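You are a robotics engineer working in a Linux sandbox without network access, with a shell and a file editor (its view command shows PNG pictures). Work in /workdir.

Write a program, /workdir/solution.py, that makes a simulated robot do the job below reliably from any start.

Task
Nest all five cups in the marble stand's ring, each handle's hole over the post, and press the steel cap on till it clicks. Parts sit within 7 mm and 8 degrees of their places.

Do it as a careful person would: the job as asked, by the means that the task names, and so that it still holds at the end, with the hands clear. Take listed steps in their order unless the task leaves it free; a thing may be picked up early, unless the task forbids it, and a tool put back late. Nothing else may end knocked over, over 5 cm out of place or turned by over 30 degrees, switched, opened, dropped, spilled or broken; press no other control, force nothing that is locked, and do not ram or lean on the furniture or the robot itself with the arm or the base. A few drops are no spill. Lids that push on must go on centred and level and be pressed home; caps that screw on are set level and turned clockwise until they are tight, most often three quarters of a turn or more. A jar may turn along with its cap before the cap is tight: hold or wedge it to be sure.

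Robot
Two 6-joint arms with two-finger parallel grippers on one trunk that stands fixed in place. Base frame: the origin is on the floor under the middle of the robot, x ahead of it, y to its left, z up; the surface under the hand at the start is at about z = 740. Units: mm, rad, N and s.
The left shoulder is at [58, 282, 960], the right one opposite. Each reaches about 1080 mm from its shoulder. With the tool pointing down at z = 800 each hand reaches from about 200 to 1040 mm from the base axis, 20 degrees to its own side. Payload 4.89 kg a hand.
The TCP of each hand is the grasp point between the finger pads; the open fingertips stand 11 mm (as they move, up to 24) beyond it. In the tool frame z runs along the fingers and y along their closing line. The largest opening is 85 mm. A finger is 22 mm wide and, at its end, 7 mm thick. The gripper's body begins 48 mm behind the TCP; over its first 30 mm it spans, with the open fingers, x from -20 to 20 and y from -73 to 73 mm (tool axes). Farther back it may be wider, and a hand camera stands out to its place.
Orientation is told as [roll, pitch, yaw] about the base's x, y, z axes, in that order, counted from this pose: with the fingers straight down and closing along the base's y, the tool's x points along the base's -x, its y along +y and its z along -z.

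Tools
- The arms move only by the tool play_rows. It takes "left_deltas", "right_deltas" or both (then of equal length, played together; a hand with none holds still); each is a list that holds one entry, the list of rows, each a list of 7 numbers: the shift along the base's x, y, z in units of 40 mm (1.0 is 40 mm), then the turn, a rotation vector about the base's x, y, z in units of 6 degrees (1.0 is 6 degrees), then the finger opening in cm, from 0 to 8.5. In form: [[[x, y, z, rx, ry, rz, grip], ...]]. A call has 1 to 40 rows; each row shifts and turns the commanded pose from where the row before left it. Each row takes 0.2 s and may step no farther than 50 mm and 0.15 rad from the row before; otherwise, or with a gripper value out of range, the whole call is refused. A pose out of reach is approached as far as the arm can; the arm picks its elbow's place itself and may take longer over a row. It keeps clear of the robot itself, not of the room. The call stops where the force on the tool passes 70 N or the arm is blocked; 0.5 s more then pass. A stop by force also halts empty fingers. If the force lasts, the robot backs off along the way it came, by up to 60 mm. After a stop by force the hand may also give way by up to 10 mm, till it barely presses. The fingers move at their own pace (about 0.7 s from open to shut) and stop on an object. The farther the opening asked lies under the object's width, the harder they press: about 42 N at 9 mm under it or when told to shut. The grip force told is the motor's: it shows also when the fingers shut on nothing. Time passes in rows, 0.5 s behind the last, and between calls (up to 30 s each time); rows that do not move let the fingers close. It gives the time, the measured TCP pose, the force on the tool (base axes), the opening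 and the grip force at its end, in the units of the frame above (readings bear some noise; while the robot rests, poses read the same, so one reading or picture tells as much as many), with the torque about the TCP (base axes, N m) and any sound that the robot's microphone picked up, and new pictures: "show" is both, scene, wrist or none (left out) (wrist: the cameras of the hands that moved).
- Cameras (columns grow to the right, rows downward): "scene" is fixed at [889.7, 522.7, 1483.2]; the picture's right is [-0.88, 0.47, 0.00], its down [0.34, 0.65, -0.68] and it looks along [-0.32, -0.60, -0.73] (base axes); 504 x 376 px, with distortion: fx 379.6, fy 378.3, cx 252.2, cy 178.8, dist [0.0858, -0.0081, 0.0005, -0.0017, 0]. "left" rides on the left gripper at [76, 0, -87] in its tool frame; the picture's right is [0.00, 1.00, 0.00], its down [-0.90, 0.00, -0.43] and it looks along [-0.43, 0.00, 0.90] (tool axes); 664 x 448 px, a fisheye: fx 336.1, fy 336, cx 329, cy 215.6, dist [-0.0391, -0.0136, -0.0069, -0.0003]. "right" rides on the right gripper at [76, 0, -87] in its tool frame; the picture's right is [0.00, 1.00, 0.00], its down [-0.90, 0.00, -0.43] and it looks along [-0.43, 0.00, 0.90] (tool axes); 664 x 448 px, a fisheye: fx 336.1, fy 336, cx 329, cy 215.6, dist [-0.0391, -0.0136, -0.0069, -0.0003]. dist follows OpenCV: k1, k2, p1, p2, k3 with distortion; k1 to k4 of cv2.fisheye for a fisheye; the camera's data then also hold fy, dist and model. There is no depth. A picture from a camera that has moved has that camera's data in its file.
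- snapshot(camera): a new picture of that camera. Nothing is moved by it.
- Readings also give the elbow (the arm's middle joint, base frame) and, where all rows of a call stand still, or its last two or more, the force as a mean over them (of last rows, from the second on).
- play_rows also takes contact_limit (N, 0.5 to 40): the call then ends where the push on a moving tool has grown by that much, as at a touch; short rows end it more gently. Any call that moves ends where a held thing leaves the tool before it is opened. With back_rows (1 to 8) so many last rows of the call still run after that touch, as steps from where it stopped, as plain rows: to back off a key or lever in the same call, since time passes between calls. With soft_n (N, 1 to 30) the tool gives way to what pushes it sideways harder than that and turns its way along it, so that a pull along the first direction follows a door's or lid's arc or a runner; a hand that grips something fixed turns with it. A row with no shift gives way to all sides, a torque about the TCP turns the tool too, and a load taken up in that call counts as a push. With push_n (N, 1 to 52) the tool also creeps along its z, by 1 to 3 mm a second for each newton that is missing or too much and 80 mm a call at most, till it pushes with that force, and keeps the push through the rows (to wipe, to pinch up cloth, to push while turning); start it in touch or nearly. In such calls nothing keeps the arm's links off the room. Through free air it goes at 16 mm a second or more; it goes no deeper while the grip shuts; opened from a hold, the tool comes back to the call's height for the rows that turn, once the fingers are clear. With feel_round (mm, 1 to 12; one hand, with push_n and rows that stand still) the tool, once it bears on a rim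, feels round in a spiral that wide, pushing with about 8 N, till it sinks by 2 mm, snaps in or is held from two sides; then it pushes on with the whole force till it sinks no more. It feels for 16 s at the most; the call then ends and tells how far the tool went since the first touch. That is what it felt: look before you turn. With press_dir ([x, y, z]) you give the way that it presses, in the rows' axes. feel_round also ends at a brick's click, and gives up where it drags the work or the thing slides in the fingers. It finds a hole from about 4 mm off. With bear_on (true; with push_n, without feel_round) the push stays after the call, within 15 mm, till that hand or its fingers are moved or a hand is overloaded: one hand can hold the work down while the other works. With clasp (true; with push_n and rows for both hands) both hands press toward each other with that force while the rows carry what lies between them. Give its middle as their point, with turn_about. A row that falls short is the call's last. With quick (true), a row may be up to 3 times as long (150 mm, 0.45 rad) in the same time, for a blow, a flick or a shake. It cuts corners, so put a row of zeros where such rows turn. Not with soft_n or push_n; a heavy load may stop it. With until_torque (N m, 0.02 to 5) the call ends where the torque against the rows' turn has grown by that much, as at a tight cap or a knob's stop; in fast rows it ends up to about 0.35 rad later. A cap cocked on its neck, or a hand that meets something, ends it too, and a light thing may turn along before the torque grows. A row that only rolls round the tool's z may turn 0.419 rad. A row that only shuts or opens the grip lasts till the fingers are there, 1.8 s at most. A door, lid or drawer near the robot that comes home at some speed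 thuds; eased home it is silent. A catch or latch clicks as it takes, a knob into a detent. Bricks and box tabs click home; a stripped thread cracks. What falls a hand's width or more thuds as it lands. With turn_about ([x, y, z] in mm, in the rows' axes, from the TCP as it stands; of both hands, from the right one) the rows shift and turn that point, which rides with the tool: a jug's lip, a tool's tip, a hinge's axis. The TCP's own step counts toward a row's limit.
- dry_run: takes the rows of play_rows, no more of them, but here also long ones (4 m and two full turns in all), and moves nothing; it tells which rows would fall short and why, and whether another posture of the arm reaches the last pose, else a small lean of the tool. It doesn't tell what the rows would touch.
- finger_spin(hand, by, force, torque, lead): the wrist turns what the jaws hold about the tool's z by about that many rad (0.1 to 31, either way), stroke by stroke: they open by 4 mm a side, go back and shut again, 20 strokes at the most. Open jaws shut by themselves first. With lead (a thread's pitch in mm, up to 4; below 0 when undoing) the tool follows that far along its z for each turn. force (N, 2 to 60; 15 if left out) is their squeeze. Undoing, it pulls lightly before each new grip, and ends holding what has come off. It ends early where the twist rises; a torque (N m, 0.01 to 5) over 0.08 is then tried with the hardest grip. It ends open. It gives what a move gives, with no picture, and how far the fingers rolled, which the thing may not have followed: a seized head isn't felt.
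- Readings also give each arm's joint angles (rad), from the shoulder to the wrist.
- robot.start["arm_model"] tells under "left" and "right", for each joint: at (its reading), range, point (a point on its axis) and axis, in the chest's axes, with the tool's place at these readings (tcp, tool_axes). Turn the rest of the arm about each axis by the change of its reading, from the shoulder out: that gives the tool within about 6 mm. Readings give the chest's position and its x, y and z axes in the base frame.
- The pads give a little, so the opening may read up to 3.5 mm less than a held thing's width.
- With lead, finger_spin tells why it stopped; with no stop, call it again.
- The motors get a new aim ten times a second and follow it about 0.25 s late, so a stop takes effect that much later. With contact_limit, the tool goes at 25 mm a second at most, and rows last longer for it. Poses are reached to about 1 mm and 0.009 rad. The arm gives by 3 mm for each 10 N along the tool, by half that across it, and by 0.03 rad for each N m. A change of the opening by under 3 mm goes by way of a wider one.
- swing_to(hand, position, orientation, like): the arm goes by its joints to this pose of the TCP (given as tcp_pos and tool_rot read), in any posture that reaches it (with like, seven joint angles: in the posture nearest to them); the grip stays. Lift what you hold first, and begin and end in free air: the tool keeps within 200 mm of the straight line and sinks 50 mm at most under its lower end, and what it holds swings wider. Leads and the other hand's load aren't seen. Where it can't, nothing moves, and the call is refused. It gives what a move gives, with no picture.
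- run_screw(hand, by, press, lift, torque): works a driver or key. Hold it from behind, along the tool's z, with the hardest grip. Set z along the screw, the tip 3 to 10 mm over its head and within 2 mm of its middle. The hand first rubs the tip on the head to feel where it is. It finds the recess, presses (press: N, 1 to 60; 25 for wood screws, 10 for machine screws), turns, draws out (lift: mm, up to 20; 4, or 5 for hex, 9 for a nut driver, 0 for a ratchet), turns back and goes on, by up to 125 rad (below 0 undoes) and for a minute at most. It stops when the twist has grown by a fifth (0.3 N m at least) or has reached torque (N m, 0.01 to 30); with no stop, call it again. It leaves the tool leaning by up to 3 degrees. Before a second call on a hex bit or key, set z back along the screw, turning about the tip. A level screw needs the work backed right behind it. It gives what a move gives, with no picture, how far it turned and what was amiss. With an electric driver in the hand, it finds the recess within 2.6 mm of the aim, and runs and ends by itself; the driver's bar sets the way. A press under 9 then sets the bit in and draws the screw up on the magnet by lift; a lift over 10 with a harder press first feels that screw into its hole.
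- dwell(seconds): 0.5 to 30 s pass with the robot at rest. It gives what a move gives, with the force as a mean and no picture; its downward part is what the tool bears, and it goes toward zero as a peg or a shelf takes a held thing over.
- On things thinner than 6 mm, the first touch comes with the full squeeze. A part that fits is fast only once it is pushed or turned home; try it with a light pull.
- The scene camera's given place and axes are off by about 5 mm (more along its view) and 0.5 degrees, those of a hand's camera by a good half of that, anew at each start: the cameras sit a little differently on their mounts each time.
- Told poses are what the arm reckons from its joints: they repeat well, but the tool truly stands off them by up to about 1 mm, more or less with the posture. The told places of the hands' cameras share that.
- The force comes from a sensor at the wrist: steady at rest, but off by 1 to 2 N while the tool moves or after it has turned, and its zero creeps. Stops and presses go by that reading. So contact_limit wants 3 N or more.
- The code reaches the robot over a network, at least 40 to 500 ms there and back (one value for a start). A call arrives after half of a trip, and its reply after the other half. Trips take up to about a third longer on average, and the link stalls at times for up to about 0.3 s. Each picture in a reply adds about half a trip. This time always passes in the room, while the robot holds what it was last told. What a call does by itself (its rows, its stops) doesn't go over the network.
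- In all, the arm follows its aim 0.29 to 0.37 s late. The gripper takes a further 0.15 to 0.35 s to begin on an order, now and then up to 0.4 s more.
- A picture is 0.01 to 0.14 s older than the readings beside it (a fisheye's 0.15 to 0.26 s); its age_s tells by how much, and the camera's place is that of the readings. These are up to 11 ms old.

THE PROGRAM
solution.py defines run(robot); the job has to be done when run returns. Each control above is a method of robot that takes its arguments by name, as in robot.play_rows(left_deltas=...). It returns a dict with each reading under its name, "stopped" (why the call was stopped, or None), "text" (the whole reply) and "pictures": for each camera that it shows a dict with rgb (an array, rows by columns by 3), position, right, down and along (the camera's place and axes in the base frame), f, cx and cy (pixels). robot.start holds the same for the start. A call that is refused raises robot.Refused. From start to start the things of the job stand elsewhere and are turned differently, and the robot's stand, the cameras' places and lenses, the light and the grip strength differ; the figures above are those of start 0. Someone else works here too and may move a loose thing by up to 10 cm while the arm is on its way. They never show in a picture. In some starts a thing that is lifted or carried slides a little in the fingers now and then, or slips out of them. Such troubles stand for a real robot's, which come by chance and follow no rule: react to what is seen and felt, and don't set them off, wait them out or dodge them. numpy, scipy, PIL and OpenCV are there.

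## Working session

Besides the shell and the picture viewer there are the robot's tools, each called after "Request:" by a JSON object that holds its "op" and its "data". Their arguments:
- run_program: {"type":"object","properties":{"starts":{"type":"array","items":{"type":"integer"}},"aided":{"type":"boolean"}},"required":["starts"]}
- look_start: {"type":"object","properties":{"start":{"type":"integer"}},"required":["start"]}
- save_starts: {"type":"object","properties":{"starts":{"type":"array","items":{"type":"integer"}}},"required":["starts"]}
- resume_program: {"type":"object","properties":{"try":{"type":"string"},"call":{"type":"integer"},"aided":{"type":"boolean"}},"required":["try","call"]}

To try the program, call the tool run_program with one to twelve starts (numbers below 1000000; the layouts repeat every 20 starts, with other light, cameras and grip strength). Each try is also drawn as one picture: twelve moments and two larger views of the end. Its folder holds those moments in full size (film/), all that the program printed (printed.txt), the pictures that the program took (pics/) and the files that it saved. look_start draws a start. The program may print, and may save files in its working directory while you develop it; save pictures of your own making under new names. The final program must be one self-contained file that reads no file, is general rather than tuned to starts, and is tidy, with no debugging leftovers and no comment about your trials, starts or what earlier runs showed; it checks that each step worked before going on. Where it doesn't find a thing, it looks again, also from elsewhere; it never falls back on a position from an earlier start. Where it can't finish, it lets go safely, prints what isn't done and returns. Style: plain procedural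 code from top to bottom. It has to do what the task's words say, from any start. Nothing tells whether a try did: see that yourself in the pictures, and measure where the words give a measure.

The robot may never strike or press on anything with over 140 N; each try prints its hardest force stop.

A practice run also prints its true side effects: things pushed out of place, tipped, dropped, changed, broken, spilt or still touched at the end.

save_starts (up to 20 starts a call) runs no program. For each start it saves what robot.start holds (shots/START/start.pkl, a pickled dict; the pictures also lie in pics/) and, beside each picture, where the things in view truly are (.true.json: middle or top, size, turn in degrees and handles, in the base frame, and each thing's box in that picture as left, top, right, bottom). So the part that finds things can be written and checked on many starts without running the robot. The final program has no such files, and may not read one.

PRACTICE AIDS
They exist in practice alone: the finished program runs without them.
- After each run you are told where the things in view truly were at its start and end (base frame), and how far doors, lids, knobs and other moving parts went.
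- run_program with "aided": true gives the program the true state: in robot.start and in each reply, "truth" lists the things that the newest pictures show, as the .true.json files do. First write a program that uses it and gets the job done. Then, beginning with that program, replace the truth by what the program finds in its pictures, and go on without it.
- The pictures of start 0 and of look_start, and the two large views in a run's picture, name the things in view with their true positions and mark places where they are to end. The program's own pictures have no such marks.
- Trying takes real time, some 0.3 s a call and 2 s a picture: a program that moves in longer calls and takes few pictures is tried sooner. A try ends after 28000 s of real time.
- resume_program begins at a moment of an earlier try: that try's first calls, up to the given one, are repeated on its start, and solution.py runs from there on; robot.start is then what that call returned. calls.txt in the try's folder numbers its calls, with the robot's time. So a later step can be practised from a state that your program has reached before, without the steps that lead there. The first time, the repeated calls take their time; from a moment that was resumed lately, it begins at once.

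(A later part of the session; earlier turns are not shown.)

```bash
cd /workdir && ls runs | tail -20 && wc -l src/*.py && cat src/e_motion.py src/f_plan.py
```

```text
013_start65
013_start66
013_start67
013_start68
013_start71
013_start77
013_start80
014_start63
015_start69
015_start70
015_start72
015_start73
015_start74
015_start75
015_start76
015_start78
015_start79
015_start82
015_start83
015_start97
   69 src/a_base.py
  120 src/b_shapes.py
  201 src/c_vision.py
  139 src/d_find.py
  169 src/e_motion.py
  118 src/f_plan.py
  354 src/g_job.py
 1170 total


# ---------------------------------------------------------------- moving and looking

HAND_DOWN = pose(turn=np.pi * Y)
FULL_STRETCH, FULL_ROLL, FULL_OPEN = 806.0, 2.92, 85.0
HOVER, LIFT = 70.0, 60.0  # the straight stretches before a grasp and above a seat
CORNER, CELL, MAP_SIZE = np.array([150.0, -800.0]), 4.0, (250, 400)  # maps of the table

now = SimpleNamespace()  # the robot, its last reply, and what is known about the room


class Setback(Exception):
    """A step did not go as planned."""


def tool_pose(hand):
    turn = Rotation.from_euler("xyz", now.reply[hand + "_tool_rot"]).as_rotvec()
    return pose(now.reply[hand + "_tcp_pos"], turn) @ HAND_DOWN


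def width(hand):
    return now.reply[hand + "_gripper_width"]


def arm(hand, T):
    """For tool poses: the arm's stretch, its last joint's roll, its level direction, and the forearm's end."""
    shoulder = np.array([60, 420 * SIDE[hand], 960])
    wrist = T[..., :3, 3] - 242 * T[..., :3, 2] - shoulder
    aside = np.arcsin(np.minimum(1, 134 / norm(wrist[..., :2], axis=-1)))
    swing = np.arctan2(wrist[..., 1], wrist[..., 0]) + SIDE[hand] * aside
    out = np.stack([np.cos(swing), np.sin(swing), 0 * swing], -1)
    link = unit(np.cross(T[..., :3, 2], np.cross(Z, out)))
    end = wrist - 100 * link
    roll = np.arctan2(-(T[..., :3, 1] * link).sum(-1), -(T[..., :3, 0] * link).sum(-1))
    return np.hypot((end * out).sum(-1), end[..., 2]), roll, out, end + shoulder


def attitude(hand, T):
    """The tool's yaw, counted on the way that the wrist can turn, and its lean after that yaw."""
    lean = unit(np.cross(-Z, T[:3, 2])) * (np.pi - tilt(T))
    _, roll, out, _ = arm(hand, T)
    about = np.arctan2(out[1], out[0]) + roll
    yaw = about + wrap(heading(pose(turn=-lean) @ T @ HAND_DOWN) - about)
    return np.r_[yaw, carry(pose(turn=-yaw * Z), lean)]


def hand_points(opening, closed=None):
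    """Points round the gripper and its camera, in the tool's frame; all but the fingers' leave some room."""
    y, z = opening / 2, tip_reach(opening if closed is None else closed)
    both = [(11, y, z), (11, y + 7, z), (11, y + 13, z - 15), (25, y + 20, z - 35), (25, y + 38, z - 45),
            (25, 70, -75), (28, 20, -40), (40, 40, -150), (70, 20, -242), (20, 70, -242)]
    half = both + [(-x, y, z) for x, y, z in both] + [(60, 20, -74), (82, 20, -74), (104, 20, -78), (104, 20, -120),
                                                      (-62, 22, -76), (-62, 22, -125)]
    return np.vstack([half, np.array(half) * [1, -1, 1]])


def cells(points):
    at = np.clip((points[..., :2] - CORNER) / CELL, 0, np.subtract(MAP_SIZE, 1)).astype(int)
    return at[..., 0], at[..., 1]


def height_map(*without):
    """How high things reach over each cell of the table, leaving out the named parts."""
    heights = now.clutter.copy()
    for name, T in now.place.items():
        if name not in without:
            points = carry(T, SHAPES[name]["edges"][:, 0])
            np.maximum.at(heights, cells(points), points[:, 2])
    return cv2.dilate(heights, np.ones((5, 5)))


def play(hand, poses, step=45.0, **options):
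    """Move the tool straight through the poses, by step mm a row; gives the reason if it stops early."""
    rows, at = [], tool_pose(hand)
    for T in poses:
        shift, turn = T[:3, 3] - at[:3, 3], rotvec(T @ inv(at))
        count = int(max(norm(shift), 330 * norm(turn)) / step) + 1
        rows += [np.r_[shift / count / 40, turn / count / np.radians(6), now.grip[hand] / 10].round(5).tolist()] * count
        at = T
    for first in range(0, len(rows), 40):
        now.reply = now.robot.play_rows(**{hand + "_deltas": [rows[first:first + 40]]}, **options)
        listen()
        if now.reply["stopped"]:
            break
    if now.load and (width(hand) < now.load.width / 2 or lost()):
        now.place[now.load.name] = resting(now.load.name, tool_pose(hand) @ now.load.pose)
        now.load = None
        raise Setback("it slipped out of the fingers")
    return now.reply["stopped"]


def listen():
    """Keep track of whether the cap has clicked home or popped off again."""
    for line in now.reply["text"].splitlines():
        if line.startswith("heard"):
            now.clicked = "pop" not in line and (now.clicked or "snap" in line or "click" in line)


def lost():
    return "left the tool" in (now.reply["stopped"] or "")


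def move(hand, poses, step=45.0):
    """Play a move that has to run to its end; a late word of an earlier slip does not count."""
    if play(hand, poses, step) and (not lost() or play(hand, poses, step)):
        raise Setback(now.reply["stopped"])


def settle(hand, T):
    """Move a short way to a pose, and correct what the joints' friction leaves over."""
    for _ in range(4):
        move(hand, [T, T], 15)
        if norm(tool_pose(hand)[:2, 3] - T[:2, 3]) < 0.5:
            break


def set_grip(hand, opening):
    if opening != now.grip[hand]:
        now.grip[hand] = opening
        play(hand, [tool_pose(hand)] * 4)


def parking(hand):
    return pose((300, 620 * SIDE[hand], 1060)) @ HAND_DOWN


def travel(hand, target, opening=None):
    """Rise, cross above everything and come down to the target; the other hand makes room first."""
    if hand != now.hand:
        travel(now.hand, parking(now.hand), FULL_OPEN)
        now.hand = hand
    start, points, pivot = tool_pose(hand), hand_points(max(width(hand), opening or 0), 0), np.zeros(3)
    if now.load:
        points = np.vstack([points, carry(now.load.pose, SHAPES[now.load.name]["edges"][::5, 0])])
        pivot = middle(now.load.name, now.load.pose)
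    a, b = (np.r_[attitude(hand, T), carry(T, pivot)] for T in (start, target))
    way = np.array([pose(v[4:], v[0] * Z) @ pose(turn=v[1:4]) @ HAND_DOWN @ pose(-pivot)
                    for v in np.linspace(a, b, int(max(norm(b[4:] - a[4:]) / 28, norm(b[:4] - a[:4]) / 0.08)) + 2)])
    swept = carry(way, points)
    ground = height_map(now.load and now.load.name)[cells(swept)]
    clear = np.maximum(ground + 12, TABLE + (70 if now.load else 112))
    way[:, 2, 3] = np.maximum(way[:, 2, 3], (way[:, 2, 3] + (clear - swept[..., 2]).max(1)).max())
    front = swept[..., 0].max(1)
    way[:, 0, 3] -= np.maximum(0, front - max(now.wall, front[0], front[-1]))
    for _ in range(3):
        stretch, _, out, _ = arm(hand, way)
        way[:, :3, 3] -= np.maximum(0, stretch - FULL_STRETCH)[:, None] * out
    move(hand, [way[0], way[0]], 30)
    if opening is not None:
        now.grip[hand] = opening
    move(hand, [*(way[1:] if now.load else way[len(way) % 2::2]), way[-1], way[-1], target, target], 32 if now.load else 49)
    off = inv(target) @ tool_pose(hand)
    if norm(off[:3, 3]) > 8 or norm(rotvec(off)) > 0.08:
        raise Setback("the arm did not get there")


def shoot(hand):
    """A picture of the hand's camera at rest, with the tool's pose and the opening."""
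    play(hand, [tool_pose(hand)], show="wrist")
    return now.reply["pictures"][hand], tool_pose(hand), width(hand)


def develop(hand, picture, tool, opening):
    return make_view(picture, tool @ now.mount[hand], now.mount[hand], opening, now.grey[hand])


def look(hand):
    return develop(hand, *shoot(hand))


# ---------------------------------------------------------------- planning

RELAY = 4.0  # the effort of laying a part down and taking it anew


def effort(hand, poses, points, heights, floor=TABLE, spare=0):
    """How hard tool poses are to take and to leave: near 0 if easy, infinite if impossible."""
    stretch, roll, _, forearm = arm(hand, poses)
    stretch = np.maximum(stretch, arm(hand, pose(LIFT * Z) @ poses)[0])
    across, lean = -SIDE[hand] * poses[..., 1, 3], np.pi - tilt(poses)
    able = (stretch < FULL_STRETCH + spare) & (abs(roll) < FULL_ROLL + spare / 100) & (across < 300) & (lean < 1)
    able &= (forearm[..., 2] > TABLE + 165) & (poses[..., 0, 3] - 242 * poses[..., 0, 2] > 260) & (stretch > 210)
    able &= norm(forearm[..., :2] - (60, -350 * SIDE[hand]), axis=-1) > 290
    cost = 2.5 * lean ** 2 + 2 * ramp(stretch, 750, FULL_STRETCH) + ramp(abs(roll), 2.6, FULL_ROLL) + 2 * ramp(across, 0, 300)
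    swept = carry(poses[able], np.vstack([points, points - HOVER * Z]))
    sunk = heights[cells(swept)] + 3 - swept[..., 2]
    low = swept[..., 2] - floor
    cost[able] += (6 * ramp(sunk.max(1), 0, 6) + 0.1 * (sunk > 0).sum(1) + np.where(low.min(1) < 1, np.inf, 0)
                   + 2 * ramp(low[:, :len(points)][:, points[:, 2] < -30].min(1), 20, 0)
                   + np.maximum(0, swept[..., 0].max(1) - now.wall) / 6)
    return np.where(able, cost, np.inf)


def grasp_family(name, point, turns, size, opening, depth, cost, seats=False, aside=0.0):
    """Tool poses in a part's frame that pinch it at a point, that deep in the fingers, and touch it nowhere else."""
    pitches = np.radians(np.arange(-180, 180, 7.5))
    poses = np.array([turn @ pose(point, pitch * Y) @ HAND_DOWN @ pose((aside, 0, depth - tip_reach(size)))
                      for turn in turns for pitch in pitches])
    x, y, z = np.moveaxis(carry(inv(poses), SHAPES[name]["edges"][:, 0]), -1, 0)
    finger = (abs(x) < 11.5) & (z < tip_reach(size)) & (abs(y) > size / 2 + (4 if size < 10 else 2)) & (abs(y) < opening / 2 + 14)
    palm = z < -44 - 0.6 * np.maximum(0, abs(x) - 22)
    poses = poses[~(finger | palm).any(1)]
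    seats = seats & (np.pi - tilt(poses) < (0.4 if name == "cap" else 0.53)) & (poses[:, 1, 1] > 0.99)
    return SimpleNamespace(poses=poses, size=size, opening=opening, cost=cost, seats=seats)


def grasp_families(name):
    """All the ways to hold a part. Only some of them serve to put it on the stand."""
    if name == "cap":
        return [grasp_family(name, (0, 0, z), spins(2), 2 * r, 45, depth, cost + abs(aside) / 5, cost == 0, aside)
                for z, r, depth, cost in ((-6, HEAD_R, 10, 0), (-6, HEAD_R, 6.5, 1), (-19, NECK_R, 6.5, 1), (-21, NECK_R, 4.5, 2))
                for aside in (0, -5, 5)]
    r = CUPS[name]
    families = [grasp_family(name, (0, 0, 0), pose(PINCH) @ spins(2), HANDLE_WIDE, 36, 8.5, 0, True)]
    if 2 * r < FULL_OPEN - 4:
        families.append(grasp_family(name, (0, 0, -27), spins(24), 2 * r, min(FULL_OPEN, 2 * r + 20), min(11, r - 11), 1.5 if r < 35 else 4))
    if r > 30:
        turns = [turn @ pose((0, r - WALL / 2, -6)) @ flip for turn in spins(24) for flip in spins(2)]
        families.append(grasp_family(name, (0, 0, 0), turns, WALL, 28, 9, 2))
    return families


def free_places(name, lying):
    """Poses of a part, lying in those ways with any heading, at the clearest spots on the table, and their costs."""
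    heights = height_map(name)
    room = CELL * cv2.distanceTransform((heights == 0).astype(np.uint8), cv2.DIST_L2, 5)
    spots = shifts(np.arange(420, 780, 20), np.arange(-240, 250, 20))
    at = cells(spots[:, :3, 3])
    cost = 4 * ramp(room[at], 130, 40) + 3 * ramp(now.pattern[at], 0.08, 0.2) + norm(spots[:, :2, 3] - (580, 0), axis=1) / 200
    spots = best_few("cap", spots, -cost, 4, 90)
    poses = np.concatenate([spots[:, None] @ spins(12) @ way for way in lying]).reshape(-1, 4, 4)
    at = cells(carry(poses, SHAPES[name]["middle"][None])[:, 0])
    blocked = heights[cells(carry(poses, SHAPES[name]["edges"][:, 0]))].any(1)
    cost = 2 * ramp(room[at], 130, 40) + 3 * ramp(now.pattern[at], 0.08, 0.2) + 20 * blocked
    return poses, cost + now.chance.uniform(0, 0.5, len(poses))


def seat(name):
    """Where a part belongs. A cup is turned about the post a little toward the cup that it goes into."""
    if name == "cap":
        return now.place["stand"] @ pose((HOLE_X, 0, CAP_SEAT))
    return now.place["stand"] @ pose((CUP_HEIGHT + FLOOR * list(CUPS).index(name)) * Z)


def seating_effort(name, hand, grasps, points):
    """For each grasp: the effort of seating the part with it, and the part's best pose for that."""
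    seats = seat(name) @ (spins(24) if name == "cap" else spins(1))
    tools = seats[:, None] @ grasps
    cost = effort(hand, tools, points, height_map("stand", name, *now.seated))
    if name == "cap":
        cost += 3 * ramp(tools[..., :3, 0] @ now.place["stand"][:3, 0], -0.3, 0.5)
    return cost.min(0), seats[cost.argmin(0)]


def plan(name):
    """The easiest way to take a part to the stand, if need be by laying it down in handier ways first."""
    T, heights, holds = now.place[name], height_map(name), []
    floor = carry(T, SHAPES[name]["edges"][:, 0])[:, 2].min() - 0.5
    alike = T @ (pose(turn=np.arctan2(T[2, 1], T[2, 0]) * Z) @ spins(24) if name == "cap" else spins(1))
    for hand in SIDE:
        for hold in grasp_families(name):
            hold.hand, hold.points = hand, hand_points(hold.opening, hold.size)
            taking = effort(hand, alike[:, None] @ hold.poses, hold.points, heights, floor) + hold.cost
            hold.taking, hold.at = taking.min(0), alike[taking.argmin(0)]
            hold.onward, hold.targets = np.full(len(hold.poses), np.inf), hold.poses.copy()
            if hold.seats.any():
                hold.onward[hold.seats], hold.targets[hold.seats] = seating_effort(name, hand, hold.poses[hold.seats], hold.points)
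            holds.append(hold)
    easiest = lambda hold: (hold.taking + hold.onward).min()
    ways = lies(name)
    for lying in (ways[:1], [way for way in ways if 1 < tilt(way) < 2], [resting(name, pose(-middle(name, T)) @ T)]):
        if min(map(easiest, holds)) < RELAY:
            break
        spots, cost = free_places(name, lying)
        there = lambda hold, floor: effort(hold.hand, spots[:, None] @ hold.poses, hold.points, heights, floor)
        cost += RELAY + np.min([(there(hold, TABLE + 2) + hold.cost + hold.onward).min(1) for hold in holds], 0)
        for hold in holds:
            total = there(hold, TABLE - 2) + cost[:, None]
            better = total.min(0) < hold.onward
            hold.onward[better], hold.targets[better], hold.seats[better] = total.min(0)[better], spots[total.argmin(0)][better], False
    hold = min(holds, key=easiest)
    if easiest(hold) == np.inf:
        raise Setback("there is no way to take it")
    k = np.argmin(hold.taking + hold.onward)
    return SimpleNamespace(hand=hold.hand, size=hold.size, opening=hold.opening, grasp=hold.poses[k], at=hold.at[k],
                           target=hold.targets[k], seats=hold.seats[k], cost=easiest(hold))
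```

```bash
cd /workdir && cat src/g_job.py
```

```text
# ---------------------------------------------------------------- locating the parts

SURE = {"stand": 0.4, "cap": 0.55, **{name: 0.47 for name in CUPS}}  # the score that a part needs from close by


def survey(side, level):
    """Views of the whole work area from both hands. The first ones also calibrate the cameras."""
    views = []
    for hand in (now.hand, *(other for other in SIDE if other != now.hand)):
        shots = []
        for x in (420, 630, 840):
            travel(hand, pose((x, side * SIDE[hand], level)) @ HAND_DOWN, FULL_OPEN)
            shots.append(shoot(hand))
        if hand not in now.mount:
            pictures = [shot[0] for shot in shots]
            now.mount[hand], now.grey[hand] = calibrate(pictures), grey_of(pictures)
        views += [develop(hand, *shot) for shot in shots]
    return views


def sightings(name, views, half_width):
    """The likeliest poses of a part in a survey, the best first."""
    found = search(name, views, (NEAR_EDGE, 1060, -half_width, half_width), around(name))
    kept = []
    for score, T in found:
        if score > 0.6 * found[0][0] and all(norm(middle(name, T) - middle(name, other)) > 30 for other in kept):
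            kept.append(T)
    return kept[:3]


def map_table(views):
    """Maps of where other things stand, as the views disagree there, and of the edges in the table's pattern."""
    grid = np.dstack([*(np.indices(MAP_SIZE) + 0.5) * CELL + CORNER[:, None, None], np.full(MAP_SIZE, TABLE + 2)])
    details, weights = [], []
    for view in views:
        shown, q = view["open"].copy(), carry(inv(view["eye"]), grid)
        for name, T in now.place.items():
            outline = project(view["lens"], carry(inv(view["eye"]) @ T, SHAPES[name]["edges"][:, 0]))
            cv2.fillConvexPoly(shown, cv2.convexHull(outline.astype(np.int32)), 0)
        pixels, far = project(view["lens"], q), norm(q, axis=2)
        weight = sample(cv2.erode(shown, np.ones((13, 13))), pixels) * (far < 600) * (300 / far) ** 4
        tone = sample(blur(view["tones"], 1.5), pixels)
        details.append(tone - blur(tone * weight[..., None], 6) / (blur(weight, 6)[..., None] + 1e-6))
        weights.append(weight)
    details, weights = np.array(details), np.array(weights)
    total = weights.sum(0) + 1e-6
    mean = (details * weights[..., None]).sum(0) / total[..., None]
    spread = (((details - mean) ** 2).sum(3) * weights).sum(0) / (total - (weights ** 2).sum(0) / total + 1e-3)
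    return (blur(spread, 2) > 0.17 ** 2) * (TABLE + 95), np.sqrt(blur(((details ** 2).sum(3) * weights).sum(0) / total, 5))


def around(name):
    """The seated cups, which may hide some of the named part."""
    return [(SHAPES[cup], now.place[cup]) for cup in now.seated if name not in (cup, "stand")]


def inspect(name, place):
    """Close views of a place from different sides."""
    far = {"stand": 130, "cap": 75}.get(name, 105)
    leans = shifts([0], [0], [0], (-0.25, 0, 0.25), (-0.3, 0, 0.3))
    stations = (pose(place) @ spins(18)[:, None, None] @ leans[:, None] @ HAND_DOWN @ shifts([15], [0], (-far, -far - 45))).reshape(-1, 4, 4)
    heights, views = height_map(), []
    cost = {hand: effort(hand, stations, hand_points(FULL_OPEN), heights) + norm(stations[:, :3, 3] - place, axis=1) / 30
            for hand in SIDE}
    sides = unit(carry(stations, now.mount[now.hand][None, :3, 3])[:, 0] - place)
    for _ in range(3 if name == "cap" else 2):
        total = {hand: cost[hand] + 0.4 * abs(arm(hand, stations)[1] - arm(hand, tool_pose(hand))[1]) for hand in SIDE}
        hand = min(SIDE, key=lambda hand: total[hand].min() + (hand != now.hand))
        k = np.argmin(total[hand])
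        if cost[hand][k] == np.inf:
            break
        with suppress(Setback):
            travel(hand, stations[k], FULL_OPEN)
            views.append(look(hand))
        for hand in SIDE:
            cost[hand] += 4 * np.exp(-((sides - sides[k]) ** 2).sum(1) / 0.3)
    return views


def match_near(name, guess, views):
    """The best match of a part at the guess or its seat or else round the guess, lying in any way."""
    centre, others = middle(name, guess), around(name)
    away = lambda part, T: norm((middle(part, T) - centre)[:2])
    worth = lambda match: match[0] * (1 - 0.25 * ramp(away(name, match[1]), 30, 120))
    box = np.add(centre[[0, 0, 1, 1]], (-140, 140, -140, 140))
    found = [judge(name, guess, views, others)]
    if name != "stand" and away(name, seat(name)) < 140:
        score, T = judge(name, seat(name), views, others)
        if apart(name, T, seat(name)) < 6:  # chance matches are rarer at a pose that was foretold
            found.append((score * (1.6 if name == "cap" else 1.15), T))
    if max(map(worth, found)) < SURE[name] + 0.12:
        found += search(name, views, box, others)
    if max(map(worth, found)) < SURE[name] and name != "stand" and any(away(*part) < 170 for part in now.place.items() if part[0] != name):
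        found += search(name, views, box + (30, -30, 30, -30), others, tumbled=True)
    return max(found, key=worth)


def locate(name):
    """Measure a part's pose from close by, where it was last or else wherever a new survey finds it."""
    last = [now.place[name]] if name in now.place else []
    for sure, again in ((1, None), (0.95, (220, 1030, 560)), (0.9, (380, 1000, 720)), (0.85, (90, 980, 720))):
        for guess in (sightings(name, survey(*again[:2]), again[2]) if again else []) + last:
            for _ in range(3):
                views = inspect(name, middle(name, guess))
                score, T = match_near(name, guess, views) if views else (0, guess)
                aimed, guess = norm(middle(name, T) - middle(name, guess)) < 35, T
                if aimed and score > sure * SURE[name]:
                    now.place[name] = T
                    if again:
                        now.clutter = np.minimum(now.clutter, map_table(now.overview)[0])
                    return views
                if aimed or score < 0.7 * SURE[name]:
                    break
    raise LookupError(f"the {name} is nowhere to be seen")


def follow(name, views, others=()):
    """Refine a part's pose by the views; the last of them has to show it where it was."""
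    shape, old, others = SHAPES[name], now.place[name], [*around(name), *others]
    slack = (3, 3, 1, 0.005, 0.005, 0.03) if name == "stand" else (2, 2, 2, 0.05, 0.05, 0.05)
    starts = [old]
    if name == "stand":
        near = old @ shifts(np.arange(-6, 7, 1.5), np.arange(-6, 7, 1.5), [0], [0], [0], np.arange(-0.06, 0.07, 0.02))
        starts += list(best_few(name, near, rate(shape, near, views[-1:], 1), 2, 3))
    found = [fit(shape, start, views[-1:], slack, others=others, pivot=shape["middle"]) for start in starts]
    score, T = max(found, key=lambda match: match[0])
    if score < (0.18 if name == "cap" else 0.3) or apart(name, T, old) > (12 if name == "stand" else 6):
        return False
    now.place[name] = fit(shape, T if name == "stand" else old, views, slack, (2, 1.2, 0.8), others, shape["middle"], T)[1]
    if name == "stand":
        now.place.update({cup: now.place[name] @ at for cup, at in now.seated.items()})
    return True


def locate_stand():
    follow("stand", locate("stand"))


# ---------------------------------------------------------------- handling the parts

def back_off(hand, opening):
    now.load = None
    set_grip(hand, opening)
    move(hand, [tool_pose(hand) @ pose(-HOVER * Z)], 20)


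def pick(name, way, views):
    """Take the part as planned and lift it."""
    hand, now.place[name] = way.hand, way.at
    travel(hand, way.at @ way.grasp @ pose(-HOVER * Z), way.opening)
    views = [*views, look(hand)]
    if not follow(name, views):
        raise Setback("it is no longer where it was")
    touched = play(hand, [now.place[name] @ way.grasp], 5, contact_limit=5)
    if touched or not follow(name, [*views, look(hand)]):
        back_off(hand, way.opening)
        raise Setback("the fingers met something" if touched else "it has moved")
    play(hand, [now.place[name] @ way.grasp], 5, contact_limit=5)
    set_grip(hand, 0)
    if not max(1.5, way.size - 4) < width(hand) < way.size + 7:
        back_off(hand, way.opening)
        raise Setback("the fingers did not close on it")
    now.load = SimpleNamespace(name=name, pose=inv(tool_pose(hand)) @ now.place[name], width=width(hand), opening=way.opening)
    move(hand, [pose(LIFT * Z) @ tool_pose(hand)], 15)


def let_go():
    """Lower the held part till it touches, and leave it there."""
    hand, load = now.hand, now.load
    play(hand, [resting(load.name, tool_pose(hand) @ load.pose, TABLE - 8) @ inv(load.pose)], 3, contact_limit=4)
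    now.place[load.name] = resting(load.name, tool_pose(hand) @ load.pose)
    back_off(hand, load.opening)


def set_down(target=None):
    """Lay the held part on the table: at the target, or else as it hangs at the handiest free place."""
    hand, load = now.hand, now.load
    if target is None:
        hanging = tool_pose(hand) @ load.pose
        move(hand, [pose(max(0, TABLE + 125 - hanging[2, 3]) * Z) @ tool_pose(hand)], 15)
        targets, cost = free_places(load.name, [lies(load.name)[0], resting(load.name, pose(-middle(load.name, hanging)) @ hanging)])
        cost += effort(hand, targets @ inv(load.pose), hand_points(load.opening, load.width), height_map(load.name), TABLE - 10)
        target = targets[np.argmin(cost + 4 * tilt(targets))]
    travel(hand, pose(45 * Z) @ target @ inv(load.pose))
    let_go()


def check_hold(view):
    """Measure how the held part lies in the fingers, as it may slide there."""
    load, tool = now.load, tool_pose(now.hand)
    shape, T = SHAPES[load.name], tool @ load.pose
    slack, pivot = ((2, 0.3, 2, 0.02, 0.1, 0.01), -6 * Z) if load.name == "cap" else ((3, 0.5, 3, 0.05, 0.1, 0.02), PINCH)
    slid = T @ pose(pivot) @ shifts(np.arange(-8, 9, 2), [0], np.arange(-12, 5, 2), [0], np.arange(-1, 0.5, 0.03)) @ pose(-pivot)
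    guesses = [T, *best_few(load.name, slid, rate(shape, slid, [view], 1), 3, 5)]
    found = [fit(shape, guess, [view], slack, pivot=pivot) for guess in guesses]
    score, T = max(found, key=lambda match: match[0] + 0.05 * (match is found[0]))
    if score < (0.25 if load.name == "cap" else 0.35):
        raise Setback("it does not lie in the fingers as it should")
    load.pose = inv(tool) @ T
    return T


def misfit(name, T):
    """How far a cup's hole or the cap is beside the post, how far its middle is beside its seat, and how far above."""
    off = inv(seat(name)) @ T
    if name == "cap":
        return norm(carry(off, -CAP_HEIGHT * Z)[:2]), norm(off[:2, 3]), off[2, 3]
    hole = carry(off, HOLE_X * X)
    return norm(hole[:2] - (HOLE_X, 0)), norm(off[:2, 3]), max(hole[2], off[2, 3])


def bring_over_seat(name, target):
    """Carry the held part beside the stand and make sure of both; gives the view from there."""
    hand, load = now.hand, now.load
    stops = np.array([pose(LIFT * Z + side * now.place["stand"][:3, 1]) @ target @ inv(load.pose)
                      for side in ((0,) if name == "cap" else (-125, 125))])
    cost = effort(hand, pose(-LIFT * Z) @ stops, hand_points(load.width), height_map(name, "stand", *now.seated))
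    travel(hand, stops[np.argmin(np.minimum(cost, 99) + norm(stops[:, :3, 3] - tool_pose(hand)[:3, 3], axis=1) / 150)])
    view = look(hand)
    if not follow("stand", [view], [(SHAPES[name], check_hold(view))]):
        now.sure_of_stand = False
        raise Setback("the stand is no longer where it was")
    return view


def nest(name, target):
    """Lower the held cup into the ring or the cup before it, with its hole over the post."""
    hand, load = now.hand, now.load
    bring_over_seat(name, target)
    lean = 0.5 * list(now.seated.values())[-1][1, 3] / HOLE_X if now.seated else 0
    for nudge in ((0, 0), (0, 0), (1.2, 0), (-1.2, 0), (0, 1.2), (0, -1.2)):
        aim = seat(name) @ pose((HOLE_X + nudge[0], nudge[1], 0), -lean * Z) @ pose(-HOLE_X * X)
        tool_at = lambda height: pose(height * Z) @ aim @ inv(load.pose)
        post_top = POST_HEIGHT + 3 - (inv(now.place["stand"]) @ aim)[2, 3]
        if effort(hand, tool_at(0)[None], hand_points(load.width), 0 * now.clutter, spare=9) == np.inf or tilt(load.pose) < 2.5:
            raise Setback("it has turned too far in the fingers")
        move(hand, [tool_at(LIFT)], 25)
        check_hold(look(hand))
        settle(hand, tool_at(LIFT))
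        if not play(hand, [tool_at(post_top + 4)], 4, contact_limit=4):
            check_hold(look(hand))
            settle(hand, tool_at(post_top + 4))
            play(hand, [tool_at(-2)], 2, contact_limit=4)
        beside_post, beside_seat, above = misfit(name, check_hold(look(hand)))
        if beside_post < 3 and beside_seat < 6 and above < post_top - 6:
            now.place[name] = seat(name)
            return back_off(hand, 30)
        move(hand, [pose((LIFT - above) * Z) @ tool_pose(hand)], 10)
    raise Setback("it does not go in")


def put_cap_on(target):
    """Slide the held cap down the post as far as it goes with a light touch."""
    hand, load, now.clicked = now.hand, now.load, False
    spin = inv(seat("cap")) @ target
    bring_over_seat("cap", target)
    tool_at = lambda height: pose(height * Z) @ seat("cap") @ spin @ inv(load.pose)
    post_top = POST_HEIGHT + CAP_HEIGHT - CAP_SEAT
    settle(hand, tool_at(post_top + 8))
    check_hold(look(hand))
    settle(hand, tool_at(post_top + 4))
    play(hand, [tool_at(-2)], 1.5, contact_limit=4)
    if tool_pose(hand)[2, 3] > tool_at(post_top - 3)[2, 3]:  # it stands on the post's rim
        play(hand, [tool_pose(hand)] * 4, push_n=10, feel_round=4, press_dir=[0, 0, -1])
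    T = check_hold(look(hand))
    beside_post, _, above = misfit("cap", T)
    if above > post_top - 3 or beside_post > 6:
        now.sure_of_stand = False
        raise Setback("it does not go onto the post")
    now.place["cap"] = pose(T[:3, 3])
    back_off(hand, 45)


def press_cap():
    """Press the cap home with the tips of the shut fingers."""
    tools = np.array([pose(now.place["cap"][:3, 3]) @ spin @ pose(turn=pitch * Y) @ HAND_DOWN @ pose((9 * np.sign(pitch), 0, -tip_reach(0)))
                      for spin in spins(12) for pitch in (0, -0.15, 0.15, -0.3, 0.3)])
    cost = {hand: effort(hand, tools, hand_points(0), height_map("cap")) + 0.2 * abs(arm(hand, tools)[1] - arm(hand, tool_pose(hand))[1])
            for hand in SIDE}
    hand = min(SIDE, key=lambda hand: cost[hand].min() + (hand != now.hand))
    tool = tools[np.argmin(cost[hand])]
    travel(hand, pose(25 * Z) @ tool, 0)
    if play(hand, [pose(-12 * Z) @ tool], 3, contact_limit=4):
        for force in (15, 30, 50):
            if not now.clicked:
                play(hand, [tool_pose(hand)] * 6, push_n=force, press_dir=[0, 0, -1])
    move(hand, [pose(40 * Z) @ tool], 15)


def stow(name):
    """Bring a part to its seat, going on after setbacks; tells whether it is there."""
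    for _ in range(20):
        try:
            if now.load:
                set_down()
            if not now.sure_of_stand:
                locate_stand()
                now.sure_of_stand = True
            views = locate(name)
            if norm((now.place[name] - seat(name))[:3, 3]) < 30 and not follow("stand", views):
                locate_stand()
            beside_post, beside_seat, above = misfit(name, now.place[name])
            on_post = beside_post < 3.5 and beside_seat < 5.5
            if on_post and abs(above) < 3.5 and (name != "cap" or now.clicked):
                return True
            if name == "cap" and on_post and above < 8:
                now.clicked = False
                press_cap()
                continue
            way = plan(name)
            pick(name, way, views)
            if not way.seats:
                set_down(way.target)
            elif name == "cap":
                put_cap_on(way.target)
                press_cap()
            else:
                nest(name, way.target)
        except (Setback, now.robot.Refused) as trouble:
            print(f"{name}: {trouble}")
    return False


def run(robot):
    vars(now).update(robot=robot, reply=robot.start, hand="right", grip=dict.fromkeys(SIDE, FULL_OPEN), load=None,
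                     mount={}, grey={}, place={}, seated={}, clutter=np.zeros(MAP_SIZE), wall=900.0,
                     sure_of_stand=False, clicked=False, chance=np.random.default_rng(0))
    SHAPES["stand"], to_do = stand_shape(), [*CUPS, "cap"]
    try:
        travel("left", parking("left"))
        now.overview = survey(220, 1030)
        for name in SHAPES:
            for T in sightings(name, now.overview, 520)[:1]:
                now.place[name] = T
                now.wall = max(now.wall, carry(T, SHAPES[name]["edges"][:, 0])[:, 0].max() + 50)
        now.clutter, now.pattern = map_table(now.overview)
        while to_do and stow(to_do[0]):
            name = to_do.pop(0)
            if name in CUPS:
                now.seated[name] = inv(now.place["stand"]) @ now.place[name]
                SHAPES["stand"] = stand_shape(filled=True)
    except (Setback, LookupError, robot.Refused) as trouble:
        print(trouble)
    for release in (set_down, set_down, let_go):
        try:
            if now.load:
                release()
            travel(now.hand, parking(now.hand), FULL_OPEN)
            break
        except (Setback, robot.Refused) as trouble:
            print(trouble)
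    print("Not done: " + ", ".join(to_do) if to_do else "The five cups are nested and the cap has clicked home.")
```

```bash
cd /workdir && for s in 69 75 76 79; do echo == $s; ls -la runs/015_start$s | head -20; tail -5 runs/015_start$s/printed.txt; done; cat runs/015_start73/printed.txt; cat dev/hook.py; free -m
```

```text
== 69
total 1592
drwxr-xr-x  4 agent agent    4096 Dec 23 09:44 .
drwxr-xr-x 56 agent agent    4096 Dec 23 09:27 ..
-rw-r--r--  1 agent agent    4613 Jan  1  1970 calls.txt
drwxr-xr-x  2 agent agent    4096 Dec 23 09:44 film
-rw-r--r--  1 agent agent 1537533 Jan  1  1970 film.png
drwxr-xr-x  2 agent agent    4096 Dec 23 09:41 pics
-rw-r--r--  1 agent agent       0 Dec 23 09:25 printed.txt
-rw-r--r--  1 agent agent   63365 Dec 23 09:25 solution.py
== 75
total 104
drwxr-xr-x  4 agent agent  4096 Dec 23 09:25 .
drwxr-xr-x 56 agent agent  4096 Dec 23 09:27 ..
drwxr-xr-x  2 agent agent 20480 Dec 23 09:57 .link
drwxr-xr-x  2 agent agent  4096 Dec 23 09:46 pics
-rw-r--r--  1 agent agent    88 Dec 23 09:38 printed.txt
-rw-r--r--  1 agent agent 63365 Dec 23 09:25 solution.py
[137] purple: it slipped out of the fingers
[160] purple: it slipped out of the fingers
== 76
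total 96
drwxr-xr-x  4 agent agent  4096 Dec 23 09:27 .
drwxr-xr-x 56 agent agent  4096 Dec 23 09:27 ..
drwxr-xr-x  2 agent agent 16384 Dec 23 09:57 .link
drwxr-xr-x  2 agent agent  4096 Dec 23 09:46 pics
-rw-r--r--  1 agent agent    43 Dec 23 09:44 printed.txt
-rw-r--r--  1 agent agent 63365 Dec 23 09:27 solution.py
[202] white: it slipped out of the fingers
== 79
total 96
drwxr-xr-x  4 agent agent  4096 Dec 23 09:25 .
drwxr-xr-x 56 agent agent  4096 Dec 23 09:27 ..
drwxr-xr-x  2 agent agent 16384 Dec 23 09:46 .link
drwxr-xr-x  2 agent agent  4096 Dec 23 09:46 pics
-rw-r--r--  1 agent agent    41 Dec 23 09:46 printed.txt
-rw-r--r--  1 agent agent 63365 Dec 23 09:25 solution.py
[235] cap: it slipped out of the fingers
[51] black: it slipped out of the fingers
[67] black: it slipped out of the fingers
[162] purple: it does not lie in the fingers as it should
[165] purple: the arm did not get there
[195] purple: the stand is no longer where it was
[298] purple: it does not go in
[367] purple: it does not go in
[443] purple: it slipped out of the fingers
[506] white: it slipped out of the fingers
[597] The five cups are nested and the cap has clicked home.


# ======== development logging
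import pickle as _pk, time as _tm, traceback as _tb
_NAMES={'marble cup stand':'stand','steel end cap':'cap',**{c+' nesting cup':c for c in CUPS}}
_L=[]; _LOG=[]; _TR={}; _N=[0]
def _say(*a):
    _LOG.append(f"[{_N[0]} t{now.reply['time']:.0f}] "+' '.join(str(x) for x in a))
def _true(t):
    nm=_NAMES[t['name']]; a=np.radians(t['yaw']); T=pose(t['centre'],a*Z)
    if nm=='stand': T=T@pose((-28,0,0)); T[2,3]=t['foot_top_z'][0]+18
    elif nm=='cap': T[2,3]+=12
    else: T=T@pose((-(96-CUPS[nm])/2,0,23))
    return T
def _p(T): return f"{np.round(T[:3,3],1).tolist()} h{np.degrees(heading(T)):.1f} t{np.degrees(tilt(T)):.1f}"
def _err(nm,T):
    t=_TR.get(nm)
    if not t: return ''
    c=carry(T,(0,0,-12) if nm=='cap' else (28,0,29.5) if nm=='stand' else ((96-CUPS[nm])/2,0,-23))
    return f"ERR {np.round(c-t['centre'],1).tolist()} truth h{t['yaw']} t{t['tilt']}"
class _Proxy:
    def __init__(s,r): s.r=r; s.start=r.start; s.Refused=r.Refused
    def __getattr__(s,k):
        def f(**kw):
            if now.reply['time']>2200: raise TimeoutError('dev cap')
            r=getattr(s.r,k)(**kw); _N[0]+=1
            for t in r.get('truth') or []:
                if t['name'] in _NAMES: _TR[_NAMES[t['name']]]=t
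            h='left' if 'left_deltas' in kw else 'right'
            extra=[l for l in r['text'].split('chest axes')[-1].splitlines()[1:]]
            if 'short' in r['text']: extra.append(r['text'][:120])
            if r['stopped'] or extra or 'push_n' in kw:
                _say('   call',h,r[h+'_tcp_pos'],'F',r[h+'_ft_force'],'w',r[h+'_gripper_width'],{a:b for a,b in kw.items() if 'deltas' not in a},[e[:150 if 'push_n' in kw else 70] for e in extra])
            return r
        return f
def _wrap(name,after=None,before=None):
    g=globals(); f=g[name]
    def w(*a,**k):
        if before: before(*a,**k)
        t=_tm.process_time(); r=f(*a,**k)
        if after: after(r,_tm.process_time()-t,*a,**k)
        return r
    g[name]=w
def _dev(v,dt,hand,pic,tool,op):
    _L.append(dict(n=_N[0],hand=hand,pic=pic,tool=tool,width=op,mount=now.mount[hand],grey=now.grey[hand],truth=dict(_TR),place=dict(now.place),seated=dict(now.seated),load=now.load and dict(vars(now.load))))
    v['id']=len(_L)-1
_wrap('develop',_dev)
_FIT=[0]
_wrap('fit',lambda r,dt,*a,**k:_FIT.append(round(float(r[0]),2)))
_wrap('sightings',lambda r,dt,n,*a:_say('sight',n,len(r),r and _p(r[0]),r and _err(n,r[0]),f'{dt:.0f}s'))
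_wrap('match_near',lambda r,dt,n,g,vs:_say('match',n,[v['id'] for v in vs],f'{r[0]:.2f}',_p(r[1]),_err(n,r[1]),f'{dt:.0f}s'))
_wrap('follow',lambda r,dt,n,vs,*a:_say(' follow',n,[v['id'] for v in vs],r,_FIT[-2:] if r else _FIT[-1],_p(now.place[n]),_err(n,now.place[n])))
_wrap('check_hold',lambda r,dt,v:_say(' hold',v['id'],_FIT[-4:],'inhand',np.round(now.load.pose[:3,3],1).tolist(),np.round(np.degrees(rotvec(now.load.pose@HAND_DOWN)),1).tolist(),_err(now.load.name,r),'rel',np.round(carry(inv(seat(now.load.name))@r,-24*Z if now.load.name=='cap' else HOLE_X*X),1).tolist()))
_wrap('misfit',lambda r,dt,n,T:_say(' misfit',n,np.round(r,1)))
_wrap('plan',lambda r,dt,n:_say('PLAN',n,r.hand,'size',r.size,'seats',r.seats,f'cost {r.cost:.1f} lean {180-np.degrees(tilt(r.at@r.grasp)):.0f}/{180-np.degrees(tilt(r.target@r.grasp)):.0f}','target',_p(r.target),f'{dt:.1f}s'))
_wrap('settle',lambda r,dt,h,T:norm(tool_pose(h)[:2,3]-T[:2,3])>.5 and _say('  settle off',np.round(tool_pose(h)[:3,3]-T[:3,3],1)))
for _n in ('set_down','nest','put_cap_on','press_cap','survey'): _wrap(_n,None,lambda *a,_n=_n:_say(_n.upper()))
_print=print
def print(*a): _say('PRINT',*a); _print(f'[{_N[0]}]',*a)
_run=run
def run(robot):
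    _L.clear(); _LOG.clear(); _TR.clear(); _N[0]=0
    try: _run(_Proxy(robot))
    except Exception: _LOG.append(_tb.format_exc()); _print(_tb.format_exc()[-600:])
    open('log.txt','w').write('\n'.join(_LOG)+'\n')
    _pk.dump(dict(L=_L,clutter=now.clutter,pattern=getattr(now,'pattern',None),wall=now.wall),open('log.pkl','wb'))
               total        used        free      shared  buff/cache   available
Mem:            3987         253        3834          13          44        3733
Swap:              0           0           0
```

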